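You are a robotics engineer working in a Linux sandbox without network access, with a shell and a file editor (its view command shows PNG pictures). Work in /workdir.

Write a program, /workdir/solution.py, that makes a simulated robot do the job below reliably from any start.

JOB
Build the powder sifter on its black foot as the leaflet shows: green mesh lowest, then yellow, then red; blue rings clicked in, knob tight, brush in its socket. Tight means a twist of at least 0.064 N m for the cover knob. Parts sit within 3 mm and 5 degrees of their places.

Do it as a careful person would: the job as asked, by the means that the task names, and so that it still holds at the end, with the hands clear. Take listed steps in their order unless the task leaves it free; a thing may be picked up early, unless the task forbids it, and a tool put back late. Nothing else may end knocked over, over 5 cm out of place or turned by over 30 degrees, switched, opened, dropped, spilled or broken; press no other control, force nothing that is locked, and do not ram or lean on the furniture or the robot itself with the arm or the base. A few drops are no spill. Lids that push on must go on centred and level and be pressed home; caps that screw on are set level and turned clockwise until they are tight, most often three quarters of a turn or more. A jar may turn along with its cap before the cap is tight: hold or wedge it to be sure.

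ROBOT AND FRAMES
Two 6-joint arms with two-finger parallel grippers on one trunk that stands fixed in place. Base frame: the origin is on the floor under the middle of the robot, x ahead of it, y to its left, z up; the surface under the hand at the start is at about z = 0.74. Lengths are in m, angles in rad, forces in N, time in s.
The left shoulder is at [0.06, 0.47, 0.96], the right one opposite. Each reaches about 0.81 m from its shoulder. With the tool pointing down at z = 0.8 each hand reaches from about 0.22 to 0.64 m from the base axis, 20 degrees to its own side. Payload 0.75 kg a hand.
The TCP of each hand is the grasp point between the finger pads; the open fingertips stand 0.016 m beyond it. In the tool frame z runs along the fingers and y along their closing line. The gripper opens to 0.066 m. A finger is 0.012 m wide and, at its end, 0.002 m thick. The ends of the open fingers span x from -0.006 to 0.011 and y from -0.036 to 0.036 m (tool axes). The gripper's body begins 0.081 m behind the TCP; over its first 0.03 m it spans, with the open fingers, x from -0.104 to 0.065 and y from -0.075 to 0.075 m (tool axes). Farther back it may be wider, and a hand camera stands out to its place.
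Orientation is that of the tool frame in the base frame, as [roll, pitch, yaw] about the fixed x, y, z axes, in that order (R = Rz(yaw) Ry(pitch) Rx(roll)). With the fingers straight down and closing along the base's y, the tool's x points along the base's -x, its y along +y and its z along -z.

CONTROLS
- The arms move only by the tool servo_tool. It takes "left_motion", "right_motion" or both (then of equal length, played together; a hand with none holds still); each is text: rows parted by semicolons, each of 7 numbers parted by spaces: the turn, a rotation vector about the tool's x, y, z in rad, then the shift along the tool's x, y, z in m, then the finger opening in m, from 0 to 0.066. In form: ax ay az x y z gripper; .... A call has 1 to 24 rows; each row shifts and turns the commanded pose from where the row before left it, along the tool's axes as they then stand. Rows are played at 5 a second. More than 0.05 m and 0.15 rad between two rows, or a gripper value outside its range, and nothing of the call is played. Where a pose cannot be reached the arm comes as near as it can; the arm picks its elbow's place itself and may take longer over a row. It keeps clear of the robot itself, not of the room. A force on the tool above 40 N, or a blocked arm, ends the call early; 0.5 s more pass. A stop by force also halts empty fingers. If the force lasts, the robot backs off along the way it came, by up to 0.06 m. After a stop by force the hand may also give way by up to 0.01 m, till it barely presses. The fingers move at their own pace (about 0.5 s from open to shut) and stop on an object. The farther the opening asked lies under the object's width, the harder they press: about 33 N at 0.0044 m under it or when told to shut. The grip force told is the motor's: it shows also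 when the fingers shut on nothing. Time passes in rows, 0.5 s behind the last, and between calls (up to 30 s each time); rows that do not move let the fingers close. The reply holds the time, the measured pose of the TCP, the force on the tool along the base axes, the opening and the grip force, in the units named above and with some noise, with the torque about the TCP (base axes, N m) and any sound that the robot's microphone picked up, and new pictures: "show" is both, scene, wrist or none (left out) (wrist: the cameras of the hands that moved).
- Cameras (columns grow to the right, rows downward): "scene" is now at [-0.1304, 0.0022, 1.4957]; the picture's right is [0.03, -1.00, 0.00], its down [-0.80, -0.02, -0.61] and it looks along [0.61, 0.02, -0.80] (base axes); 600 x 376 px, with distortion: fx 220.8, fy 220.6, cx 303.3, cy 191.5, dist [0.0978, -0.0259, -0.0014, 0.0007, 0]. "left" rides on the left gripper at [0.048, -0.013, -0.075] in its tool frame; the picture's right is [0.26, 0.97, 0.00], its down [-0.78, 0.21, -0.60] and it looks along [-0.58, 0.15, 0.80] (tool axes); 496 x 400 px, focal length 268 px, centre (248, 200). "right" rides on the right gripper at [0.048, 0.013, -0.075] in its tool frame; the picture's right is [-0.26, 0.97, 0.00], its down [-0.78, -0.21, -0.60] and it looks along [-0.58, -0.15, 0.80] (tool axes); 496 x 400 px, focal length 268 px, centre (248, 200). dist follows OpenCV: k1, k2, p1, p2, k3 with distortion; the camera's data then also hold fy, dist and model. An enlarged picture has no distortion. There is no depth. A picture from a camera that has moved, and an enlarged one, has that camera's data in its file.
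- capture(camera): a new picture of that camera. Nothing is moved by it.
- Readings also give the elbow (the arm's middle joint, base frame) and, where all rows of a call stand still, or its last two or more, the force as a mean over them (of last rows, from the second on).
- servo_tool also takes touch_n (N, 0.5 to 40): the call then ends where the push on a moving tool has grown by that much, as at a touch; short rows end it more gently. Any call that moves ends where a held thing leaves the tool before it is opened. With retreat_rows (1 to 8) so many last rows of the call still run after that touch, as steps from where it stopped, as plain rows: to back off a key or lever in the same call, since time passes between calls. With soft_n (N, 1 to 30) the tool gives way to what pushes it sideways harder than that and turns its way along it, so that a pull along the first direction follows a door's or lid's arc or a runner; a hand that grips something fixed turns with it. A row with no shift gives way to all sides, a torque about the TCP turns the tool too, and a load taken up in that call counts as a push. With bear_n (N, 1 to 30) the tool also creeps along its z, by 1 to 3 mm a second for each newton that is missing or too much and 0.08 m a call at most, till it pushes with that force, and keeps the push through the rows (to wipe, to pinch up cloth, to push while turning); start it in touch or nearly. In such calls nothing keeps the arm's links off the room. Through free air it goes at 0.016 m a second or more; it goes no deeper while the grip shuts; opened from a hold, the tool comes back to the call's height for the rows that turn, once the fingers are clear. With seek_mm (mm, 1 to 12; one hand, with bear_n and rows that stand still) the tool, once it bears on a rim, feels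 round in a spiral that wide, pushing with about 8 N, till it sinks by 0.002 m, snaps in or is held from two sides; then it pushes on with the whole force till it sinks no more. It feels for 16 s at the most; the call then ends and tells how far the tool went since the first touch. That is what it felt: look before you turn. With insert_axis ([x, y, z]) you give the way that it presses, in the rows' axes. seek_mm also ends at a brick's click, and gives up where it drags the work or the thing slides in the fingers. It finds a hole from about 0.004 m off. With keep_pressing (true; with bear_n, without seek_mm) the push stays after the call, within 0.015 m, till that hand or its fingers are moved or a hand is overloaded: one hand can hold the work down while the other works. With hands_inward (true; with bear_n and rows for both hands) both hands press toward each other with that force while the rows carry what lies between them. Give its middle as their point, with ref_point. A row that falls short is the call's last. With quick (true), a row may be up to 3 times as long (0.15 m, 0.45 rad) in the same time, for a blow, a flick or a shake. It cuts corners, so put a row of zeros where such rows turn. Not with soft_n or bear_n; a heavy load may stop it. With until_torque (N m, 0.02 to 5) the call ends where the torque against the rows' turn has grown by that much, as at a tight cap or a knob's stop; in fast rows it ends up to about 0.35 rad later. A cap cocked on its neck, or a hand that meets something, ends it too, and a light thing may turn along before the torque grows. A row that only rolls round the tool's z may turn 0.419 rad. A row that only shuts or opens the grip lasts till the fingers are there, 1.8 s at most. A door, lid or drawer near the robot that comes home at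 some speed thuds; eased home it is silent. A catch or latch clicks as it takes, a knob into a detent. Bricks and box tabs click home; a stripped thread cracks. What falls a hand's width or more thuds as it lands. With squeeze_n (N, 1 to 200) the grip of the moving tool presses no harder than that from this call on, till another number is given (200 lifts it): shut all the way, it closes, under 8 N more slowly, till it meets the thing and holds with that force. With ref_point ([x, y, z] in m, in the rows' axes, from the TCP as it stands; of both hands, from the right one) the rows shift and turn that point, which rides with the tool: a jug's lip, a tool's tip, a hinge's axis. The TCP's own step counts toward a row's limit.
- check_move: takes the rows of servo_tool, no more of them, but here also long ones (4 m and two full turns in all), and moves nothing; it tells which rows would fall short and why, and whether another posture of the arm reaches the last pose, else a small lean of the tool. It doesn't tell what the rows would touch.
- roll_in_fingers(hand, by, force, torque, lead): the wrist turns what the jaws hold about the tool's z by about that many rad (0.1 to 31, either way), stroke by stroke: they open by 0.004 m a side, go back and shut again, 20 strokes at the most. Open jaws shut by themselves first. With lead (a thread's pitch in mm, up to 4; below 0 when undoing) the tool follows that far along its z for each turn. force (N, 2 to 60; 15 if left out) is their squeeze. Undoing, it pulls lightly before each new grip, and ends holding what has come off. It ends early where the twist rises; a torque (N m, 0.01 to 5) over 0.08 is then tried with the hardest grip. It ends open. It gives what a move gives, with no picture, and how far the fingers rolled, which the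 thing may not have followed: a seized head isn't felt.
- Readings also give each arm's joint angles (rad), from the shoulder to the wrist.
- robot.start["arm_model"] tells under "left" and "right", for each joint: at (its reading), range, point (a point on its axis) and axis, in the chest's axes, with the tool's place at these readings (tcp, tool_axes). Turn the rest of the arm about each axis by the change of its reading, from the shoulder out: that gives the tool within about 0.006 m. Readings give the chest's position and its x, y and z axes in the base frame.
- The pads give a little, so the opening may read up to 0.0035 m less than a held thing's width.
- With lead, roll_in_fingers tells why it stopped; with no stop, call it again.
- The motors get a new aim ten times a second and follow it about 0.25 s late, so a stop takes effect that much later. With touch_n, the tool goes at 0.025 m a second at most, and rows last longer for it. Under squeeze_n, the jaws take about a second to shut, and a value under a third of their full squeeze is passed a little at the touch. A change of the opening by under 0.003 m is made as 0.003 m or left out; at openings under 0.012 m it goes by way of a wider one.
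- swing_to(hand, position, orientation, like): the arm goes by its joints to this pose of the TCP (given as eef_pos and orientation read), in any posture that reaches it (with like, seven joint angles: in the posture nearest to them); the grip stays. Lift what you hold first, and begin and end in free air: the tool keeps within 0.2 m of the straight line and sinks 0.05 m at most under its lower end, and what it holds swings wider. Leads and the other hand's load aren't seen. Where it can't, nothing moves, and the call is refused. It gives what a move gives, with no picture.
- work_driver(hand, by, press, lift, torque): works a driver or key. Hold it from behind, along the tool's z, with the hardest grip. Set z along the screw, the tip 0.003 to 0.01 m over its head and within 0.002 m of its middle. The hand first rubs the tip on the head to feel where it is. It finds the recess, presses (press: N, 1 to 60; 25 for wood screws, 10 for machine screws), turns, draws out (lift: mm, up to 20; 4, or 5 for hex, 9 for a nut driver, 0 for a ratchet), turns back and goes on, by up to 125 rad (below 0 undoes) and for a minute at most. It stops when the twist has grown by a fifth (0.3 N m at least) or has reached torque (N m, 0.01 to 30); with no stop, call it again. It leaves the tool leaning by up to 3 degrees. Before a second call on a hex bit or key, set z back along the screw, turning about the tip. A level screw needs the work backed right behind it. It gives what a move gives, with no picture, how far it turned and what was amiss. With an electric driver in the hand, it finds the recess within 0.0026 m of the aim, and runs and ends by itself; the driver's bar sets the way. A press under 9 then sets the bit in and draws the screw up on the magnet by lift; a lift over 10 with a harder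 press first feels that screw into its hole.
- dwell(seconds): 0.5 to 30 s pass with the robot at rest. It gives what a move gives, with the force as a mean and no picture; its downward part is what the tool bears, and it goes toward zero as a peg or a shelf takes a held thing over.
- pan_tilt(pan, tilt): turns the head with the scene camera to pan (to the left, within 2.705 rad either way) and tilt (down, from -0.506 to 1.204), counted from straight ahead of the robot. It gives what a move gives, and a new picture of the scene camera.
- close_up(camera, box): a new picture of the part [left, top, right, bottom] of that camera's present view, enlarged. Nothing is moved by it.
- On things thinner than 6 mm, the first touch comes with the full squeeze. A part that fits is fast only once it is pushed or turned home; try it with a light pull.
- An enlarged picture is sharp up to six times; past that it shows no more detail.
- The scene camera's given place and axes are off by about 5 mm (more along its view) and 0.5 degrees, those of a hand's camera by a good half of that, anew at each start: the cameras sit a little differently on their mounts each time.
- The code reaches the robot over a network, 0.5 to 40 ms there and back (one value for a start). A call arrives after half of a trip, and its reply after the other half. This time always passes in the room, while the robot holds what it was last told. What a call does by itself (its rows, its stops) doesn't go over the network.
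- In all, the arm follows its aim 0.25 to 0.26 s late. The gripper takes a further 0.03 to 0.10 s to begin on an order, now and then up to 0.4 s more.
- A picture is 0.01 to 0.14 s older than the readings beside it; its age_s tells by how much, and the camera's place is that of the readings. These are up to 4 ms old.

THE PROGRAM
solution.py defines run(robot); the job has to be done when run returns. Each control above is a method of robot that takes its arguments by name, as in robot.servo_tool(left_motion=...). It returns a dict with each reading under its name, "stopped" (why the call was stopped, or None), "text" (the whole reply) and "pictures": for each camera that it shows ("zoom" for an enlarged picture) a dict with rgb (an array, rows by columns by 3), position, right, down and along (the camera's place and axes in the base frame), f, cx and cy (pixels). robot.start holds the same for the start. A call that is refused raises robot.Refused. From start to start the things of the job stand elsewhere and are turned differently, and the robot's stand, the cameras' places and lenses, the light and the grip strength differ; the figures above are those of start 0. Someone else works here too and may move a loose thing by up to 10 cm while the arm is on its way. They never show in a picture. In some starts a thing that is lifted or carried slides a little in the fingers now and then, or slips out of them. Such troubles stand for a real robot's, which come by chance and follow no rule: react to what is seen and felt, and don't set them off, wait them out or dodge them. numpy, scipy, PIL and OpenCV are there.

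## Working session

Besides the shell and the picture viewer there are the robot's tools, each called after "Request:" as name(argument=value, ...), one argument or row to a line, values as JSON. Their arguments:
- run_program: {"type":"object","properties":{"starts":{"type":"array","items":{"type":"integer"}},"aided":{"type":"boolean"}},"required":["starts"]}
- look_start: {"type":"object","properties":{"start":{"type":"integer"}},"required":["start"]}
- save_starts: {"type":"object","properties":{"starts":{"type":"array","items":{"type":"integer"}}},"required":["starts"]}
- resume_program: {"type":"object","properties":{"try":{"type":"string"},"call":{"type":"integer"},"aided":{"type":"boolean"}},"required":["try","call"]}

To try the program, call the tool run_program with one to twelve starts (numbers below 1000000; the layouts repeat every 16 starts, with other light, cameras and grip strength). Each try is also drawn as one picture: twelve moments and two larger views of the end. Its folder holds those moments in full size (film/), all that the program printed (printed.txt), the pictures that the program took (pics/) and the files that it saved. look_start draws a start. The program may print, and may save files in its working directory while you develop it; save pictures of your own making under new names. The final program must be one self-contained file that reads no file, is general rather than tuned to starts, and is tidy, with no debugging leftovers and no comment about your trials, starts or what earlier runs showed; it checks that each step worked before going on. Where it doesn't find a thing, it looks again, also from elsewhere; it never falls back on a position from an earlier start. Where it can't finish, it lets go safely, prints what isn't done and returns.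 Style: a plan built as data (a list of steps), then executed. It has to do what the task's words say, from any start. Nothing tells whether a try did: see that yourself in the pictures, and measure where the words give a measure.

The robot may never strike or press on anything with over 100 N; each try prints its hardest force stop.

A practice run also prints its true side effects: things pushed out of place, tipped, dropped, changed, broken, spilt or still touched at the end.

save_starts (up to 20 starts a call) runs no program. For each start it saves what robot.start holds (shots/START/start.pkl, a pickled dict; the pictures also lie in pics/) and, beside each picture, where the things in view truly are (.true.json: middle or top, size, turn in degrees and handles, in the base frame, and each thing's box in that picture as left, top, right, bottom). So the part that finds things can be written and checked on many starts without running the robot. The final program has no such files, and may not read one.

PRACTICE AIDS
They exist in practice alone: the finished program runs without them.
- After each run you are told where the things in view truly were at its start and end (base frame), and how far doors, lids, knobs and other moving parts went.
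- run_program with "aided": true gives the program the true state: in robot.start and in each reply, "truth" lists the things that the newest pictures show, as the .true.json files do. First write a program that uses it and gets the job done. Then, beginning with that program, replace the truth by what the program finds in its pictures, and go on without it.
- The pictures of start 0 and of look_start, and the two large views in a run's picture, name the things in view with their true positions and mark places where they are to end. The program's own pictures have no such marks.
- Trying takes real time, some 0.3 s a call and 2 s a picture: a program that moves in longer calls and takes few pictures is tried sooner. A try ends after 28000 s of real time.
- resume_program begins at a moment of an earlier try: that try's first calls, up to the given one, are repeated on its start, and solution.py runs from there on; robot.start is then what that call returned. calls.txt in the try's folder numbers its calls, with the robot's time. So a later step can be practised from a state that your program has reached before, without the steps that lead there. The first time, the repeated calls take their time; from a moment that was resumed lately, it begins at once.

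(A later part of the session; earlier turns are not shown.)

```bash
cd /workdir/dev; wc -l src/*.py; cat src/a_head.py src/b_parts.py
```

```text
  136 src/a_head.py
  104 src/b_parts.py
  266 src/c_vision.py
  276 src/d_arm.py
  250 src/e_room.py
  109 src/f_survey.py
  301 src/g_place.py
  469 src/h_work.py
   57 src/z_main.py
 1968 total
"""Builds the powder sifter on its foot, part by part, as the leaflet shows.

Every part is a solid of revolution, so its pose is found by fitting its rims
to the edges in a picture.  One hand carries a part while the camera of the
other watches it against the stack.  Lengths are in m and angles in rad, but
for the part drawings, which are in mm.
"""
import copy
from collections import Counter
from functools import cached_property
from itertools import cycle, product

import cv2
import numpy as np
from scipy.spatial import ConvexHull
from scipy.spatial.distance import cdist
from scipy.spatial.transform import Rotation

MM = 0.001
DEG = np.pi / 180
UP = np.array([0.0, 0.0, 1.0])
BOARD = 0.752           # height of the board that the parts lie on
TABLE = 0.740
LEAFLET = (0.16, 0.32)  # how far behind the foot's middle the leaflet stands, and how far to the sides at most
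WIDE = 0.066            # widest opening of the fingers
ATTEMPTS = 8            # at each step
OTHER = {'left': 'right', 'right': 'left'}


class Setback(Exception):
    """A move or a check did not turn out as it should."""


class Refusal(Setback):
    """The robot refused a call, and has not moved."""


class Lost(Setback):
    """A part is not where it was thought to be."""


# ---------------------------------------------------------------- geometry

def norm(v):
    return float(np.linalg.norm(v))


def unit(v):
    v = np.asarray(v, float)
    return v / (np.linalg.norm(v, axis=-1, keepdims=True) + 1e-12)


def turn(rotvec):
    return Rotation.from_rotvec(np.asarray(rotvec, float)).as_matrix()


def rotvec(matrix):
    return Rotation.from_matrix(matrix).as_rotvec()


def swing_between(a, b):
    """The shortest turn that takes the direction a to b, as a rotation vector."""
    c = np.cross(a, b)
    return unit(c) * np.arctan2(norm(c), np.dot(a, b))


def heading(azimuth):
    return np.array([np.cos(azimuth), np.sin(azimuth), 0.0])


def azimuth_of(v):
    return float(np.arctan2(v[1], v[0]))


def wrap(angle):
    return (angle + np.pi) % (2 * np.pi) - np.pi


def about(axis, angle):
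    c, s = np.cos(angle), np.sin(angle)
    i, j = (axis + 1) % 3, (axis + 2) % 3
    m = np.eye(3)
    m[i, i], m[i, j], m[j, i], m[j, j] = c, -s, s, c
    return m


def tool_axes(azimuth, lean):
    """Axes of a tool that closes level and leans from straight down towards the azimuth."""
    return about(2, azimuth) @ about(1, -lean) @ np.diag([-1.0, 1.0, -1.0])


class Pose:
    """A place p and axes R.  For a part, p is the middle of its underside and z its axis."""

    def __init__(self, p, R=None):
        self.p = np.array(p, float)
        self.R = np.eye(3) if R is None else np.array(R, float)

    @classmethod
    def standing(cls, p, axis):
        return cls(p, turn(swing_between(UP, unit(axis))))

    @property
    def axis(self):
        return self.R[:, 2]

    @property
    def tilt(self):
        return float(np.arccos(np.clip(self.R[2, 2], -1, 1)))

    def __mul__(self, other):
        return Pose(self.out(other.p), self.R @ other.R)

    def inverse(self):
        return Pose(-self.p @ self.R, self.R.T)

    def out(self, points):
        return np.asarray(points) @ self.R.T + self.p

    def into(self, points):
        return (np.asarray(points) - self.p) @ self.R

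    def shifted(self, by):
        return Pose(self.p + by, self.R)

    def raised(self, by):
        return self.shifted(self.axis * by)

    def turned(self, by, centre):
        m = turn(by)
        return Pose(centre + m @ (self.p - centre), m @ self.R)

    def towards(self, other, share):
        return Pose(self.p + share * (other.p - self.p),
                    self.R @ turn(share * rotvec(self.R.T @ other.R)))

# ------------------------------------------------------------------- parts

class Shape:
    """The drawing of a round part, in mm above its underside.

    tubes (inner radius, outer radius, low, high) are its bulk, rims (radius, height) the circles
    that show as edges, and walls (radius, low, high) the cylinders whose sides show.  pinch tells
    how it is taken: the radius of the pinched wall (0 for a pin or hub), the height of the
    fingertips and the thickness between them.  spokes (radius, height) bound what else stands out.
    """

    def __init__(self, name, tubes, rims=(), walls=(), middle=None, pinch=(0, 0, 0), spokes=(), lines=()):
        self.name = name
        self.tubes = np.reshape(tubes, (-1, 4)) * MM
        self.rims = np.reshape(rims, (-1, 2)) * MM
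        self.walls = np.reshape(walls, (-1, 3)) * MM
        self.lines = np.reshape(lines, (-1, 2, 3)) * MM
        self.bulk = np.vstack([self.tubes[:, [1, 3]], np.reshape(spokes, (-1, 2)) * MM])
        self.radius, self.height = self.tubes[:, [1, 3]].max(0, initial=0)
        self.middle = self.height if middle is None else middle * MM
        self.pinch_radius, self.pinch_height, self.thickness = np.array(pinch) * MM
        self.opening = self.thickness + 22 * MM
        self.small = bool(self.radius < 30 * MM)
        self.hulls = []

    def in_fingers(self, tool, opening):
        """This shape with the fingers of a tool at that pose in its frame, which hide some of it."""
        both = copy.copy(self)
        for side in (-1, 1):
            corners = np.vstack([finger_edges(opening, side, back) for back in (0, 40, 72)])
            both.hulls = both.hulls + [ConvexHull(tool.out(corners)).equations - [0, 0, 0, 0.8 * MM]]
        return both


FOOT = Shape('foot', [(0, 61.5, 0, 12), (51, 58, 12, 21)],
             [(58, 22.3), (52.7, 22.7), (50.8, 20.4), (62, 11.7), (61.3, 0), (58.1, 14.4)], [(62, 1, 11)])
SOCKET = Shape('socket', [(7.5, 12.6, 0, 26)],
               [(12.25, 26.5), (9.4, 26.6), (7.4, 24.4), (12.6, 0), (12.65, 26)], [(12.6, 1, 25)])
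PAN = Shape('pan', [(48, 50, 2, 36), (0, 48, 0, 3)], [(50, 36), (47.95, 36), (50, 2)], [(50, 3, 35)],
            pinch=(49, 24, 2))
FRAME = Shape('frame', [(47.5, 50, 25, 37), (43, 50, 7, 25), (43, 46.5, 0, 7)],
              [(50, 37), (47.75, 37), (43, 25), (47, 25), (43, 0), (50, 7)], [(50, 8, 36)], pinch=(46.5, 19.5, 7))
MESH = Shape('mesh', [(38.2, 46.5, 0, 4), (0, 12, 0, 4), (0, 5.9, 4, 22)],
             [(46.5, 4), (38.2, 4), (12, 4), (4.3, 22), (5.9, 20.5), (46.5, 0.8)], [(5.9, 5, 20)],
             middle=4, pinch=(0, 11.5, 11.8))
RING = Shape('ring', [(47.5, 51.5, 11.6, 19.3), (43, 51.5, 7.3, 11.6), (43, 46.5, 0, 7.3)],
             [(51.5, 19.3), (48, 19.3), (43, 11.55), (46.9, 11.6), (43, 0), (51.5, 7.3)], [(51.5, 8, 19)],
             pinch=(47.2, 9.5, 8.5))
SWEEPER = Shape('sweeper', [(6.6, 11, 0, 14)], [(11, 13.6), (7.6, 14), (6.6, 12.9), (10.9, -0.2)], [(11, 5, 13)],
                pinch=(0, 9, 22), spokes=[(37, 5)])
COVER = Shape('cover', [(0, 51, 6, 10), (0, 20, 10, 12), (43, 46.5, 0, 6), (0, 8, 10, 23), (0, 3, 23, 34)],
              [(51, 10), (51, 6), (8, 13), (8, 23), (2, 34)], [(8, 14, 22), (2.9, 24, 33)],
              middle=10, pinch=(0, 18, 16))
KNOB = Shape('knob', [(0, 12.4, 0, 14), (0, 10, 14, 18)], [(10.05, 18), (12.6, 13.9), (12.65, 0)], [(12.6, 1, 13)],
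             pinch=(0, 8, 25))
BRUSH = Shape('brush', [(0, 6.5, 1, 70), (0, 7.5, 70, 88), (0, 8, 88, 119)],
              [(7.5, 70.3), (7.5, 88), (8.5, 119), (5, 0)], [(6.6, 26, 68), (7.6, 72, 86)],
              middle=70, pinch=(0, 50, 13), spokes=[(14, 25), (12, 119)])

SOCKET_ON_FOOT = np.array([-86, 0, 17]) * MM
NOTHING = Shape('nothing', [])
HERE = Pose(np.zeros(3))
TIP = np.array([3.7, 0, 16]) * MM       # between the fingertips, in the tool's frame
HEEL = np.array([8.5, 0, 16]) * MM      # their lowest edge when the tool leans


def finger_edges(opening, side, back):
    """Points on the four long edges of a finger, that many mm behind its tip, in the tool's frame."""
    across = np.array([(-1.1, -0.1), (8.5, -0.1), (8.6, 2.05), (-1.1, 2.0)])
    slopes = np.array([(-0.357, 0.097), (0.207, 0.097), (0.207, 0.422), (-0.357, 0.3)])
    x, y = (across + back * slopes).T
    return np.column_stack([x, side * (y + opening / MM / 2), np.full(4, 16.0 - back)]) * MM


def fingertips(opening):
    """The edges by which the fingertips show to their own camera."""
    lines = []
    for side in (-1, 1):
        tip, near, far = (finger_edges(opening, side, back) for back in (0, 20, 30))
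        lines += [(tip[0], far[0]), (tip[0], tip[1]), (tip[2], near[2])]
    return Shape('fingertips', [], middle=16, lines=np.array(lines) / MM)


def hand_points(opening):
    """Points that span the hand with its cameras, in the tool's frame."""
    points = [finger_edges(opening, side, back) for side in (-1, 1) for back in (0, 10, 22, 36, 52, 70)]
    for box in ([(-35, 35), (-75, 75), (-111, -81)], [(35, 65), (-28, 28), (-105, -68)],
                [(-104, -50), (-25, 25), (-150, -84)], [(-40, 40), (-40, 40), (-220, -130)]):
        ticks = [np.linspace(low, high, int((high - low) / 30) + 2) for low, high in box]
        points.append(np.stack(np.meshgrid(*ticks), -1).reshape(-1, 3) * MM)
    return np.vstack(points)


class Grasp:
    """A tool's pose in the frame of a part.  A wall is pinched on that side of the tool's heading."""

    def __init__(self, shape, azimuth, lean, side):
        self.azimuth, self.lean, self.side = azimuth, lean, side
        R = tool_axes(azimuth, lean)
        ahead, aside = 2 * MM * np.tan(lean), 0.0
        if shape.pinch_radius:
            ahead = 0.35 * (shape.height - shape.pinch_height + 3 * MM) * np.tan(lean + 12 * DEG)
            aside = side * np.sqrt(shape.pinch_radius ** 2 - ahead ** 2)
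        self.tool = Pose(ahead * heading(azimuth) + aside * R[:, 1] + shape.pinch_height * UP - R @ TIP, R)
```

```bash
cd /workdir/dev; cat src/d_arm.py
```

```text
# -------------------------------------------------------------------- arms

class Kinematics:
    """An arm with a waist, a shoulder, an elbow and a wrist of three crossing axes."""
    FLANGE = np.array([[0.0, 0, 1], [0, 1, 0], [-1, 0, 0]])

    def __init__(self, model, chest):
        at, points = np.array(model['at']), np.array(model['point']) + chest
        self.shoulder, elbow, wrist = points[[1, 3, 5]]
        self.upper, self.fore = norm(elbow - self.shoulder), norm(wrist - elbow)
        self.tool = norm(np.array(model['tcp']) + chest - wrist)
        self.sense = np.sign(model['axis'][0][2])
        forward = heading(self.sense * at[0])
        self.crank = np.arctan2((elbow - self.shoulder) @ forward, (elbow - self.shoulder)[2]) - at[1]
        self.limits = np.delete(np.array(model['range']), 2, axis=0)

    def forward(self, q):
        waist = about(2, self.sense * q[0])
        fore = waist @ about(1, q[1] + q[2] - np.pi / 2)
        R = fore @ about(0, self.sense * q[3]) @ about(1, q[4]) @ about(0, self.sense * q[5]) @ self.FLANGE
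        elbow = self.shoulder + self.upper * (waist @ about(1, q[1] + self.crank))[:, 2]
        return Pose(elbow + self.fore * fore[:, 0] + self.tool * R[:, 2], R)

    def stretch(self, pose):
        """How much farther the wrist could be from the shoulder."""
        return self.upper + self.fore - norm(pose.p - self.tool * pose.axis - self.shoulder)

    def joints(self, pose, near=None):
        """Joint angles for the pose, with the forearm rolled least or most like near; None if there are none."""
        line = pose.p - self.tool * pose.axis - self.shoulder
        length = norm(line)
        if not 0.1 < length < self.upper + self.fore:
            return None
        drop = np.arctan2(norm(line[:2]), line[2])
        upper = drop - np.arccos((self.upper ** 2 + length ** 2 - self.fore ** 2) / (2 * self.upper * length))
        fore = drop + np.arccos((self.fore ** 2 + length ** 2 - self.upper ** 2) / (2 * self.fore * length))
        m = (about(2, azimuth_of(line)) @ about(1, fore - np.pi / 2)).T @ pose.R @ self.FLANGE.T
        roll, pitch, spin = np.arctan2(m[1, 0], -m[2, 0]), np.arccos(np.clip(m[0, 0], -1, 1)), np.arctan2(m[0, 1], m[0, 2])
        if abs(wrap(roll - (0 if near is None else self.sense * near[3]))) > np.pi / 2:
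            roll, pitch, spin = wrap(roll + np.pi), -pitch, wrap(spin + np.pi)
        q = np.array([self.sense * azimuth_of(line), upper - self.crank, fore - upper + self.crank,
                      self.sense * roll, pitch, self.sense * spin])
        return q if np.all((q > self.limits[:, 0] + 0.03) & (q < self.limits[:, 1] - 0.03)) else None


class Arm:
    """One arm.  It keeps track of its aim, the commanded pose, which the soft joints trail."""
    SLACK = np.array([0.014, 0.045, 0.03, 0.03, 0.03, 0.03])   # joint travel that outruns friction and play
    FRICTION = np.array([0.005, 0.028, 0.018, 0.01, 0.01, 0.01])  # travel of the aim before a joint turns back
    STIFFNESS = np.array([100, 400, 330, 30, 55, 30])           # N m for each rad that a joint trails

    def __init__(self, rig, side):
        self.rig, self.side = rig, side
        self.model = Kinematics(rig.reading['arm_model'][side], np.array(rig.reading['chest position']))
        self.aim = None
        self.opening = WIDE
        self.backwards = np.array([1, -1, -1, 1, 1, 1])     # how the joints turn against a descent
        self.mount = self.pose.inverse() * View(rig.reading['pictures'][side]).pose     # of its camera

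    def read(self, name):
        return np.array(self.rig.reading['%s_%s' % (self.side, name)])

    @property
    def pose(self):
        return Pose(self.read('eef_pos'), Rotation.from_euler('xyz', self.read('orientation')).as_matrix())

    @property
    def joints(self):
        return np.delete(self.read('joint angles'), 2)

    @property
    def width(self):
        return float(self.read('width'))

    def solve(self, pose):
        """Joint angles for the pose in the arm's present posture."""
        q = self.model.joints(pose, self.joints)
        if q is None:
            raise Setback('the %s arm does not reach' % self.side)
        return q

    def against_sag(self, pose):
        """The aim at which the arm comes to rest at about this pose."""
        q = self.model.joints(pose)
        if q is None:
            raise Setback('out of reach')
        return self.model.forward(q - self.sag(q))

    def sag(self, q):
        upper, fore = np.sin(q[1] + self.model.crank), np.sin(q[1] + q[2])
        pose = self.model.forward(q)
        tool = pose.axis @ heading(self.model.sense * q[0])
        return np.array([0, 0.0075 * upper + 0.005 * fore + 0.002 * tool, 0.012 * fore + 0.004 * tool, 0, 0.008 * tool, 0])

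    def swing(self, aim, near=None, halvings=2):
        """Goes by the joints to the aim, through free air; by halves if the whole way is refused."""
        q = self.model.joints(aim, near)
        if q is None:
            raise Setback('out of reach')
        try:
            stopped = self.rig.call('swing_to', hand=self.side, position=aim.p.tolist(),
                                    orientation=Rotation.from_matrix(aim.R).as_euler('xyz').tolist(),
                                    like=np.insert(q, 2, 0).tolist())
        except Refusal:
            if not halvings:
                raise
            for stop in ((self.joints + q) / 2, q):
                self.swing(self.model.forward(stop), stop, halvings - 1)
            return
        self.aim = self.pose if stopped else aim
        record_arm(self, 'swing')  #DBG
        if stopped:
            raise Setback('the %s arm was stopped on its way' % self.side)

    def rows(self, aims, opening=None):
        """The rows that take the aim through these aims."""
        self.opening = self.opening if opening is None else opening
        steps = [start.inverse() * end for start, end in zip([self.aim] + aims, aims)]
        self.aim = aims[-1]
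        return '; '.join(' '.join('%.6f' % v for v in (*rotvec(step.R), *step.p, self.opening)) for step in steps)

    def follow(self, aims, opening=None, **options):
        """Plays one row for each aim; tells whether it ended early."""
        return any(self.rig.move({self: aims[first:first + 24]}, opening, **options) for first in range(0, len(aims), 24))

    def pressing(self, aim, force):
        """The aim at which fingertips that just touch at the given one press straight down with the force."""
        q = self.solve(aim)
        levers = np.array([self.model.forward(q + 1e-4 * e).out(TIP)[2] - aim.out(TIP)[2] for e in np.eye(6)]) / 1e-4
        return self.model.forward(q - force * levers / self.STIFFNESS)

    def line(self, start, end, step=0.04):
        count = max(norm(end.p - start.p) / step, norm(rotvec(start.R.T @ end.R)) / 0.13, 1)
        return [start.towards(end, share) for share in np.linspace(0, 1, int(np.ceil(count - 1e-6)) + 1)[1:]]

    def glide(self, *aims, step=0.04, opening=None, **options):
        """Goes in straight lines through the aims."""
        path = []
        for start, end in zip((self.aim,) + aims, aims):
            path += self.line(start, end, step)
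        if self.follow(path, opening, **options):
            raise Setback('the %s arm was stopped on its way' % self.side)

    def come_down_to(self, aim, up=UP, opening=None):
        """Ends at the aim with every joint having last turned as it does in a descent.

        Friction and play then always lie on the same side, so that small changes of the aim
        are followed exactly, and so is a further descent.
        """
        now, q = self.solve(self.aim), self.solve(aim)
        rise = self.solve(aim.shifted(0.01 * up)) - q
        self.backwards = np.where(abs(rise) > 0.001, np.sign(rise), self.backwards)
        back = q + self.backwards * self.SLACK
        back[1] = q[1] - self.SLACK[1]
        while (self.model.forward(back).p - aim.p) @ up < 0.02 and back[1] > q[1] - 0.12:
            back[1] -= 0.005
        lifted = self.model.forward(np.where(np.arange(6) == 1, max(back[1], now[1] - 0.03), now))
        high = self.model.forward(back)
        path = self.line(self.aim, lifted, 0.03) + self.line(lifted, high, 0.02) + [high]
        path += [self.model.forward(back + share * (q - back)) for share in (0.14, 0.32, 0.48, 0.61, 0.72, 0.81, 0.88, 0.94, 0.98, 1)]
        if self.follow(path, opening):
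            raise Setback('the %s arm was stopped on its way' % self.side)

    def rise(self, by):
        """Goes straight up after a descent: the aim first takes up the friction of each joint."""
        q = self.solve(self.aim)
        taut = self.model.forward(q + np.clip((self.solve(self.aim.shifted(0.01 * unit(by))) - q) / 0.002, -1, 1) * self.FRICTION)
        self.glide(taut, taut.shifted(by), step=0.012)

    def back_off(self):
        """Lifts the hand straight up or, where that fails, by the shoulder alone."""
        try:
            self.solve(self.aim.shifted(0.05 * UP))
            self.rise(0.04 * UP)
        except Setback:
            q = self.joints - self.sag(self.joints) + [0, -0.1, 0.02, 0, 0, 0]
            self.swing(self.model.forward(q), q)

    def grip(self, opening, rows=3, **options):
        return self.follow([self.aim] * rows, opening, **options)


class Rig:
    """The robot: its newest readings, its arms and its cameras."""

    def __init__(self, robot):
        self.robot = robot
        self.reading = dict(robot.start)
        self.arms = {side: Arm(self, side) for side in OTHER}
        self.cameras = dict(robot.start['pictures'])
        self.tilts = cycle([0.9, 0.88, 0.92])   # of the head, so that no look is the same as the last
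        self.snaps = 0      # how many have been heard

    def call(self, control, **arguments):
        """Uses a control and returns why it was stopped, if it was."""
        try:
            reply = getattr(self.robot, control)(**arguments)
        except self.robot.Refused as refusal:
            raise Refusal('%s was refused: %s' % (control, refusal))
        self.reading.update(reply)
        self.cameras.update(reply['pictures'])
        self.snaps += 'snap' in reply['text']
        return reply['stopped']

    def move(self, paths, opening=None, **options):
        """Plays the aims of one or both arms together; returns why that ended early, if it did."""
        before = {arm: (arm.aim, arm.opening) for arm in paths}
        try:
            stopped = self.call('servo_tool', **options,
                                **{arm.side + '_motion': arm.rows(aims, opening) for arm, aims in paths.items()})
        except Setback:
            for arm in paths:
                arm.aim, arm.opening = before[arm]
            raise
        for arm in paths:
            record_arm(arm, 'servo')  #DBG
            if stopped:
                arm.aim = arm.pose
        return stopped

    def placed(self, camera, view, anchor):
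        """Gives a hand camera's view its measured mount, the anchor's correction and the fingers as blinds."""
        arm = self.arms.get(camera)
        if arm:
            tool = anchor * arm.pose
            view.pose = tool * arm.mount
            view.blinds = [(NOTHING.in_fingers(HERE, arm.width), tool)]
        return view

    def look(self, camera, points=None, anchor=HERE):
        """A new picture, enlarged to just hold the points if there are any."""
        whole = self.placed(camera, View(self.cameras[camera]), anchor)
        zoom = 1.0
        if points is not None:
            pixels = np.clip(whole.project(np.asarray(points)), 0, whole.size)
            zoom = min(1 / max((np.ptp(pixels, axis=0) / whole.size).max(), 1e-3), 6.0)
        if zoom < 1.15:
            self.call('capture', camera=camera)
        else:
            half = whole.size / zoom / 2
            middle = np.clip((pixels.min(0) + pixels.max(0)) / 2, half, whole.size - half)
            self.call('close_up', camera=camera, box=np.concatenate([middle - half, middle + half]).round(1).tolist())
        view = self.placed(camera, View(self.cameras[camera if zoom < 1.15 else 'zoom']), anchor)
        record_view(self, camera, view)  #DBG
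        return view

    def panorama(self):
        """The whole work area, put together from enlarged pictures of the scene camera."""
        self.call('pan_tilt', pan=0.0, tilt=next(self.tilts))
        picture = dict(self.cameras['scene'], rgb=np.zeros((720, 2200, 3), np.uint8), f=1150, fy=1150, cx=1100, cy=330,
                       dist=np.zeros(5))
        whole = View(picture)
        for left in range(0, 2200, 550):
            for top in (0, 360):
                tile = self.look('scene', [whole.on_level((left + u, top + v), TABLE) for u in (-6, 556) for v in (-6, 366)])
                scale = whole.f / tile.f
                warp = np.column_stack([np.diag(scale), whole.centre - scale * tile.centre - (left, top)])
                whole.rgb[top:top + 360, left:left + 550] = cv2.warpAffine(
                    tile.rgb, warp, (550, 360), flags=cv2.INTER_CUBIC, borderMode=cv2.BORDER_REPLICATE)
        record_view(self, 'scene', whole)  #DBG
        return whole

    def measure_mount(self, arm):
        """Corrects the place of a hand's camera by where it sees its own fingertips."""
        view = self.look(arm.side, around(arm.pose, 0.045, -0.012, 0.022))
        view.blinds = []
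        found = fit(fingertips(arm.width), arm.pose, [view], 2.5 * MM, 0.2 * DEG)
        log('mount', arm.side, arm.pose.into(found.pose.p) * 1e3, found.score)  #DBG
        if found.score > 0.45:
            arm.mount = found.pose.inverse() * view.pose


def around(pose, radius, low=0.0, high=0.0):
    """Points that enclose a cylinder about the pose's axis."""
    return pose.out([radius * heading(a) + z * UP for a in np.arange(12) * np.pi / 6 for z in (low, high)])
```

```bash
cd /workdir/dev; cat src/e_room.py
```

```text
# -------------------------------------------------------------------- room

class Thing:
    """A part in the room."""

    def __init__(self, shape, pose, colour=None):
        self.shape, self.pose, self.kind = shape, pose, (shape, colour)

    @property
    def middle(self):
        return self.pose.raised(self.shape.middle).p

    def cylinders(self):
        """Upright cylinders (x, y, radius, top) that hold it."""
        radius, top = self.shape.bulk.T
        ends = self.pose.out(top[:, None] * UP)
        rows = np.column_stack([ends[:, :2], radius, ends[:, 2] + radius * np.sin(self.pose.tilt)])
        if self.pose.tilt > 30 * DEG:
            rows = np.vstack([rows, [*self.pose.p[:2], radius.max(), self.pose.p[2] + radius.max()]])
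        return rows


class Space:
    """The free space over the board between some things, with the leaflet behind."""

    def __init__(self, things, feet):
        self.cylinders = np.vstack([[0, 0, 0, 0]] + [thing.cylinders() for thing in things])
        self.foot = feet[0].pose.p if feet else np.array([2.0, 0, 0])

    def gaps(self, points):
        """How far each point is from the nearest thing."""
        x, y, radius, top = self.cylinders.T
        beside = np.hypot(points[:, :1] - x, points[:, 1:2] - y) - radius
        above = points[:, 2:] - top
        gaps = np.where((beside > 0) & (above > 0), np.hypot(beside, above), np.maximum(beside, above))
        behind, aside, _ = (points - self.foot).T
        return np.minimum(gaps.min(1), np.maximum(LEAFLET[0] - behind, abs(aside) - LEAFLET[1]))

    def clearance(self, pose, body, resting=None):
        """The least room left round a hand's body, allowing for errors that grow with the way from its tip.

        The fingers may come as low as they need next to a resting part that they are to take.
        """
        points = pose.out(body)
        heights = points[:, 2] - BOARD
        if resting is not None:
            local = resting.into(points)
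            near = np.hypot(local[:, 0], local[:, 1]) < 0.07
            heights = np.where(near, np.minimum(local[:, 2], points[:, 2] - TABLE) + 0.012, heights)
        return float((np.minimum(self.gaps(points), heights) - 0.05 * np.linalg.norm(body - TIP, axis=1)).min())


def distance_between(first, second):
    return float(cdist(first, second).min())


def strain(arm, pose, near=None):
    """How ill the pose suits the arm's joints: 0 if well, endless if not at all."""
    q = arm.model.joints(pose, near)
    if q is None:
        return np.inf
    margins = np.array([(arm.model.stretch(pose) - 0.012) / 0.025, (1.2 - q[1]) / 0.15, (2.85 - q[2]) / 0.3,
                        (abs(q[4]) - 0.17) / 0.3, (2.8 - abs(q[5])) / 0.4])
    return np.inf if margins.min() < 0 else float(3 * (np.maximum(1 - margins, 0) ** 2).sum())


def crowding(clearance, least=0.002, ample=0.02):
    return np.inf if clearance < least else 4 * max((ample - clearance) / (ample - least), 0) ** 2


def viewing_pose(arm, target, azimuth, lean, distance):
    """The tool's pose that shows the target at that distance, midway in front of the fingertips."""
    R = tool_axes(azimuth, lean)
    sight = unit([-np.tan(OFF_AXIS), -arm.mount.p[1] / 0.1, 1])
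    return Pose(target - R @ (arm.mount.p + distance * sight), R)


def parking_pose(arm):
    """Where a hand is out of the way of the other, and of the scene camera."""
    return Pose([0.36, arm.model.shoulder[1], 1.12], tool_axes(0, 30 * DEG))


def lookouts(arm, foot):
    """Poses from which a hand's camera sees its half of the board, from several sides."""
    side = np.sign(arm.model.shoulder[1])
    for x, y, swerve in ((0.03, 0.38, 0), (-0.1, 0.33, -40), (0.03, 0.12, 0), (-0.12, 0.08, 0), (-0.05, 0.52, 0)):
        target = foot + (x, side * y, 0)
        pose = viewing_pose(arm, target, azimuth_of(target - arm.model.shoulder) + side * swerve * DEG, 22 * DEG, 0.36)
        if strain(arm, pose) < np.inf:
            yield pose


def waiting_pose(hover):
    """Where a hand waits with its part, beside the stack and out of the other's sight line."""
    pose = hover.shifted(-0.12 * unit(hover.R[:, 2] * [1, 1, 0] + hover.R[:, 0] * [-0.3, -0.3, 0]))
    return pose.shifted(UP * max(0.01, 0.87 - pose.p[2]))


# ---------------------------------------------------------------- planning

AZIMUTHS = np.arange(-100, 101, 10) * DEG       # of the tool's lean, from the line out of the shoulder
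LEANS = np.array([0, 12, 22, 30, 36, 41, 46]) * DEG
OFF_AXIS = 18 * DEG                             # of a hand camera's sight line, from the tool's axis
HOVER = 0.035                                   # over first touch, till the part has been seen there


def headings(arm, point):
    return azimuth_of(point - arm.model.shoulder) + AZIMUTHS


def poses_along(arm, stops):
    """The tool's poses as the arm swings through the stops (pose, joint angles near those wanted)."""
    joints = [arm.joints] + [arm.model.joints(*stop) for stop in stops]
    return [arm.model.forward(q) for a, b in zip(joints, joints[1:])
            for q in np.linspace(a, b, int(abs(b - a).max() / 0.08) + 3)]


def route(arm, aim, body, space):
    """The stops of the lowest way to the aim that keeps the hand's body clear."""
    def over(pose, q, height):
        inward = unit((arm.model.shoulder - pose.p) * [1, 1, 0])
        highs = [pose.shifted(UP * (height - pose.p[2]) + pull * inward) for pull in np.arange(0, 0.12, 0.02)]
        return [(high, q) for high in highs if pose.p[2] < height - 0.02 and arm.model.joints(high, q) is not None][:1]

    end = arm.model.joints(aim)
    if end is None:
        raise Setback('out of reach')
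    detours = [[]]
    for height in (0.88, 0.94, 1.0, 1.07):
        first, last = over(arm.pose, arm.joints, height), over(aim, end, height)
        detours += [first, last, first + last]
    wanted = min([0.025] + [space.clearance(pose, body) - 0.004 for pose in (arm.pose, aim)])
    options = []
    for detour in sorted(detours, key=len):
        stops = detour + [(aim, end)]
        options.append((min(space.clearance(pose, body) for pose in poses_along(arm, stops)), stops))
        if options[-1][0] >= wanted:
            break
    if max(o[0] for o in options) < wanted: log('   TIGHT route', arm.side, 'clear %.0f wanted %.0f' % (max(o[0] for o in options) * 1e3, wanted * 1e3))  #DBG
    return max(options, key=lambda option: option[0])[1]


def best_pick(arm, thing, lean, side, space, as_it_stands=False):
    """The cost and the grasp of the best way to take the thing; if asked, in the arm's present posture."""
    body, near = hand_points(thing.shape.opening), arm.joints if as_it_stands else None
    options = [(np.inf, None)]
    for azimuth in headings(arm, thing.middle):
        grasp = Grasp(thing.shape, azimuth, lean, side)
        tool = thing.pose * grasp.tool
        cost = strain(arm, tool, near)
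        if cost < np.inf:
            cost = max(cost, strain(arm, tool.shifted(0.045 * UP), arm.model.joints(tool, near)))
        if cost < np.inf:
            cost += 1.5 * norm(rotvec(arm.pose.R.T @ tool.R)) if as_it_stands else 0
            options.append((cost + crowding(space.clearance(tool, body, thing.pose)), grasp))
    return min(options, key=lambda option: option[0])


def best_put(arm, shape, seat, rise, lean, side, space):
    """The cost and the grasp, turned about the part's axis, of the best way to lower it by rise on its seat.

    Some reach is kept in hand, as it may take that to set the part level.
    """
    body = hand_points(shape.opening)
    options = [(np.inf, None)]
    for azimuth, swerve in zip(headings(arm, seat.p), AZIMUTHS):
        grasp = Grasp(shape, azimuth, lean, side)
        tool = seat * grasp.tool
        cost = max(strain(arm, tool), strain(arm, tool.shifted(rise * UP)))
        if cost < np.inf:
            cost += 3 * max((0.045 - arm.model.stretch(tool)) / 0.02, 0) ** 2 + 0.5 * abs(swerve)
            options.append((cost + crowding(space.clearance(tool, body, seat), 0.006), grasp))
    return min(options, key=lambda option: option[0])


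def best_view(arm, thing, tool, space):
    """The pose from which a hand looks at a thing before it takes it with the tool at that pose."""
    body = hand_points(WIDE)
    distance = 0.15 + thing.shape.radius + thing.shape.height / 3
    options = []
    for azimuth in headings(arm, thing.middle):
        for lean in np.arange(0, 55, 8) * DEG:
            pose = viewing_pose(arm, thing.middle, azimuth, lean, distance)
            cost = strain(arm, pose)
            if cost < np.inf:
                cost += 3 * norm(rotvec(tool.R.T @ pose.R)) + 4 * max(lean - 25 * DEG, 0)
                options.append((cost + crowding(space.clearance(pose, body), 0.01, 0.03), pose))
    cost, pose = min(options, key=lambda option: option[0], default=(np.inf, None))
    if cost == np.inf:
        raise Setback('there is no place to look at the %s from' % thing.shape.name)
    return pose


def best_post(eye, target, space, others):
    """The best pose from which a hand can watch the target, given the points that the other hand will take up."""
    body = hand_points(WIDE)
    options = []
    for azimuth, swerve in zip(headings(eye, target), AZIMUTHS):
        for lean, distance in np.array([(37, 0.25), (37, 0.29), (27, 0.27), (44, 0.28), (37, 0.33)]) * (DEG, 1):
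            post = viewing_pose(eye, target, azimuth, lean, distance)
            if eye.model.joints(post) is None or eye.model.stretch(post) < 0.01:
                continue
            line = np.linspace(post.out(eye.mount.p), target, 12)[:8]
            cost = (crowding(space.clearance(post, body), 0.015, 0.04) + crowding(space.gaps(line).min(), 0.0, 0.03)
                    + crowding(distance_between(post.out(body), others), 0.06, 0.1)
                    + crowding(distance_between(line, others), 0.02, 0.06))
            options.append((cost + 0.7 * abs(swerve) + 20 * distance + 3 * abs(lean - 37 * DEG), post))
    cost, post = min(options, key=lambda option: option[0], default=(np.inf, None))
    if cost == np.inf:
        raise Setback('there is no place to watch from')
    return post


def best_press(arm, point, inward, space, others):
    """The best pose in which shut fingertips press on a point of a rim, heading about inward."""
    body = hand_points(0.0)
    options = []
    for swerve in np.arange(-50, 51, 10) * DEG:
        for lean in np.arange(30, 61, 6) * DEG:
            R = tool_axes(inward + swerve, lean)
            pose = Pose(point - R @ HEEL, R)
            cost = max(strain(arm, pose), strain(arm, pose.shifted(0.03 * UP)))
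            if cost < np.inf:
                cost += crowding(space.clearance(pose, body), 0.005) + 1.5 * abs(swerve) + lean
                options.append((cost + crowding(distance_between(pose.out(body), others), 0.025, 0.08), pose))
    cost, pose = min(options, key=lambda option: option[0], default=(np.inf, None))
    if cost == np.inf:
        raise Setback('there is no way to press with both hands')
    return pose


def best_stroke(arm, knob, space):
    """The tool's poses, in the knob's frame, along the widest clockwise stroke about its axis."""
    body, radial = hand_points(KNOB.opening), azimuth_of(knob.p - arm.model.shoulder)

    def suits(tool):
        q = arm.model.joints(knob * tool)
        return (q is not None and abs(q[4]) > 0.4 and arm.model.stretch(knob * tool) > 0.02
                and space.clearance(knob * tool, body) > 0.006)

    options = []
    for lean in np.arange(30, 58, 3) * DEG:
        tools = [Grasp(KNOB, radial - swerve, lean, 0).tool.raised(4 * MM).shifted(-2 * MM * UP)
                 for swerve in np.arange(-8, 9) * 7.5 * DEG]
        while len(tools) > 3 and not all(map(suits, tools)):
            tools = tools[1:-1]
        options.append((len(tools) - 5 * lean, tools))
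    return max(options, key=lambda option: option[0])[1]
```

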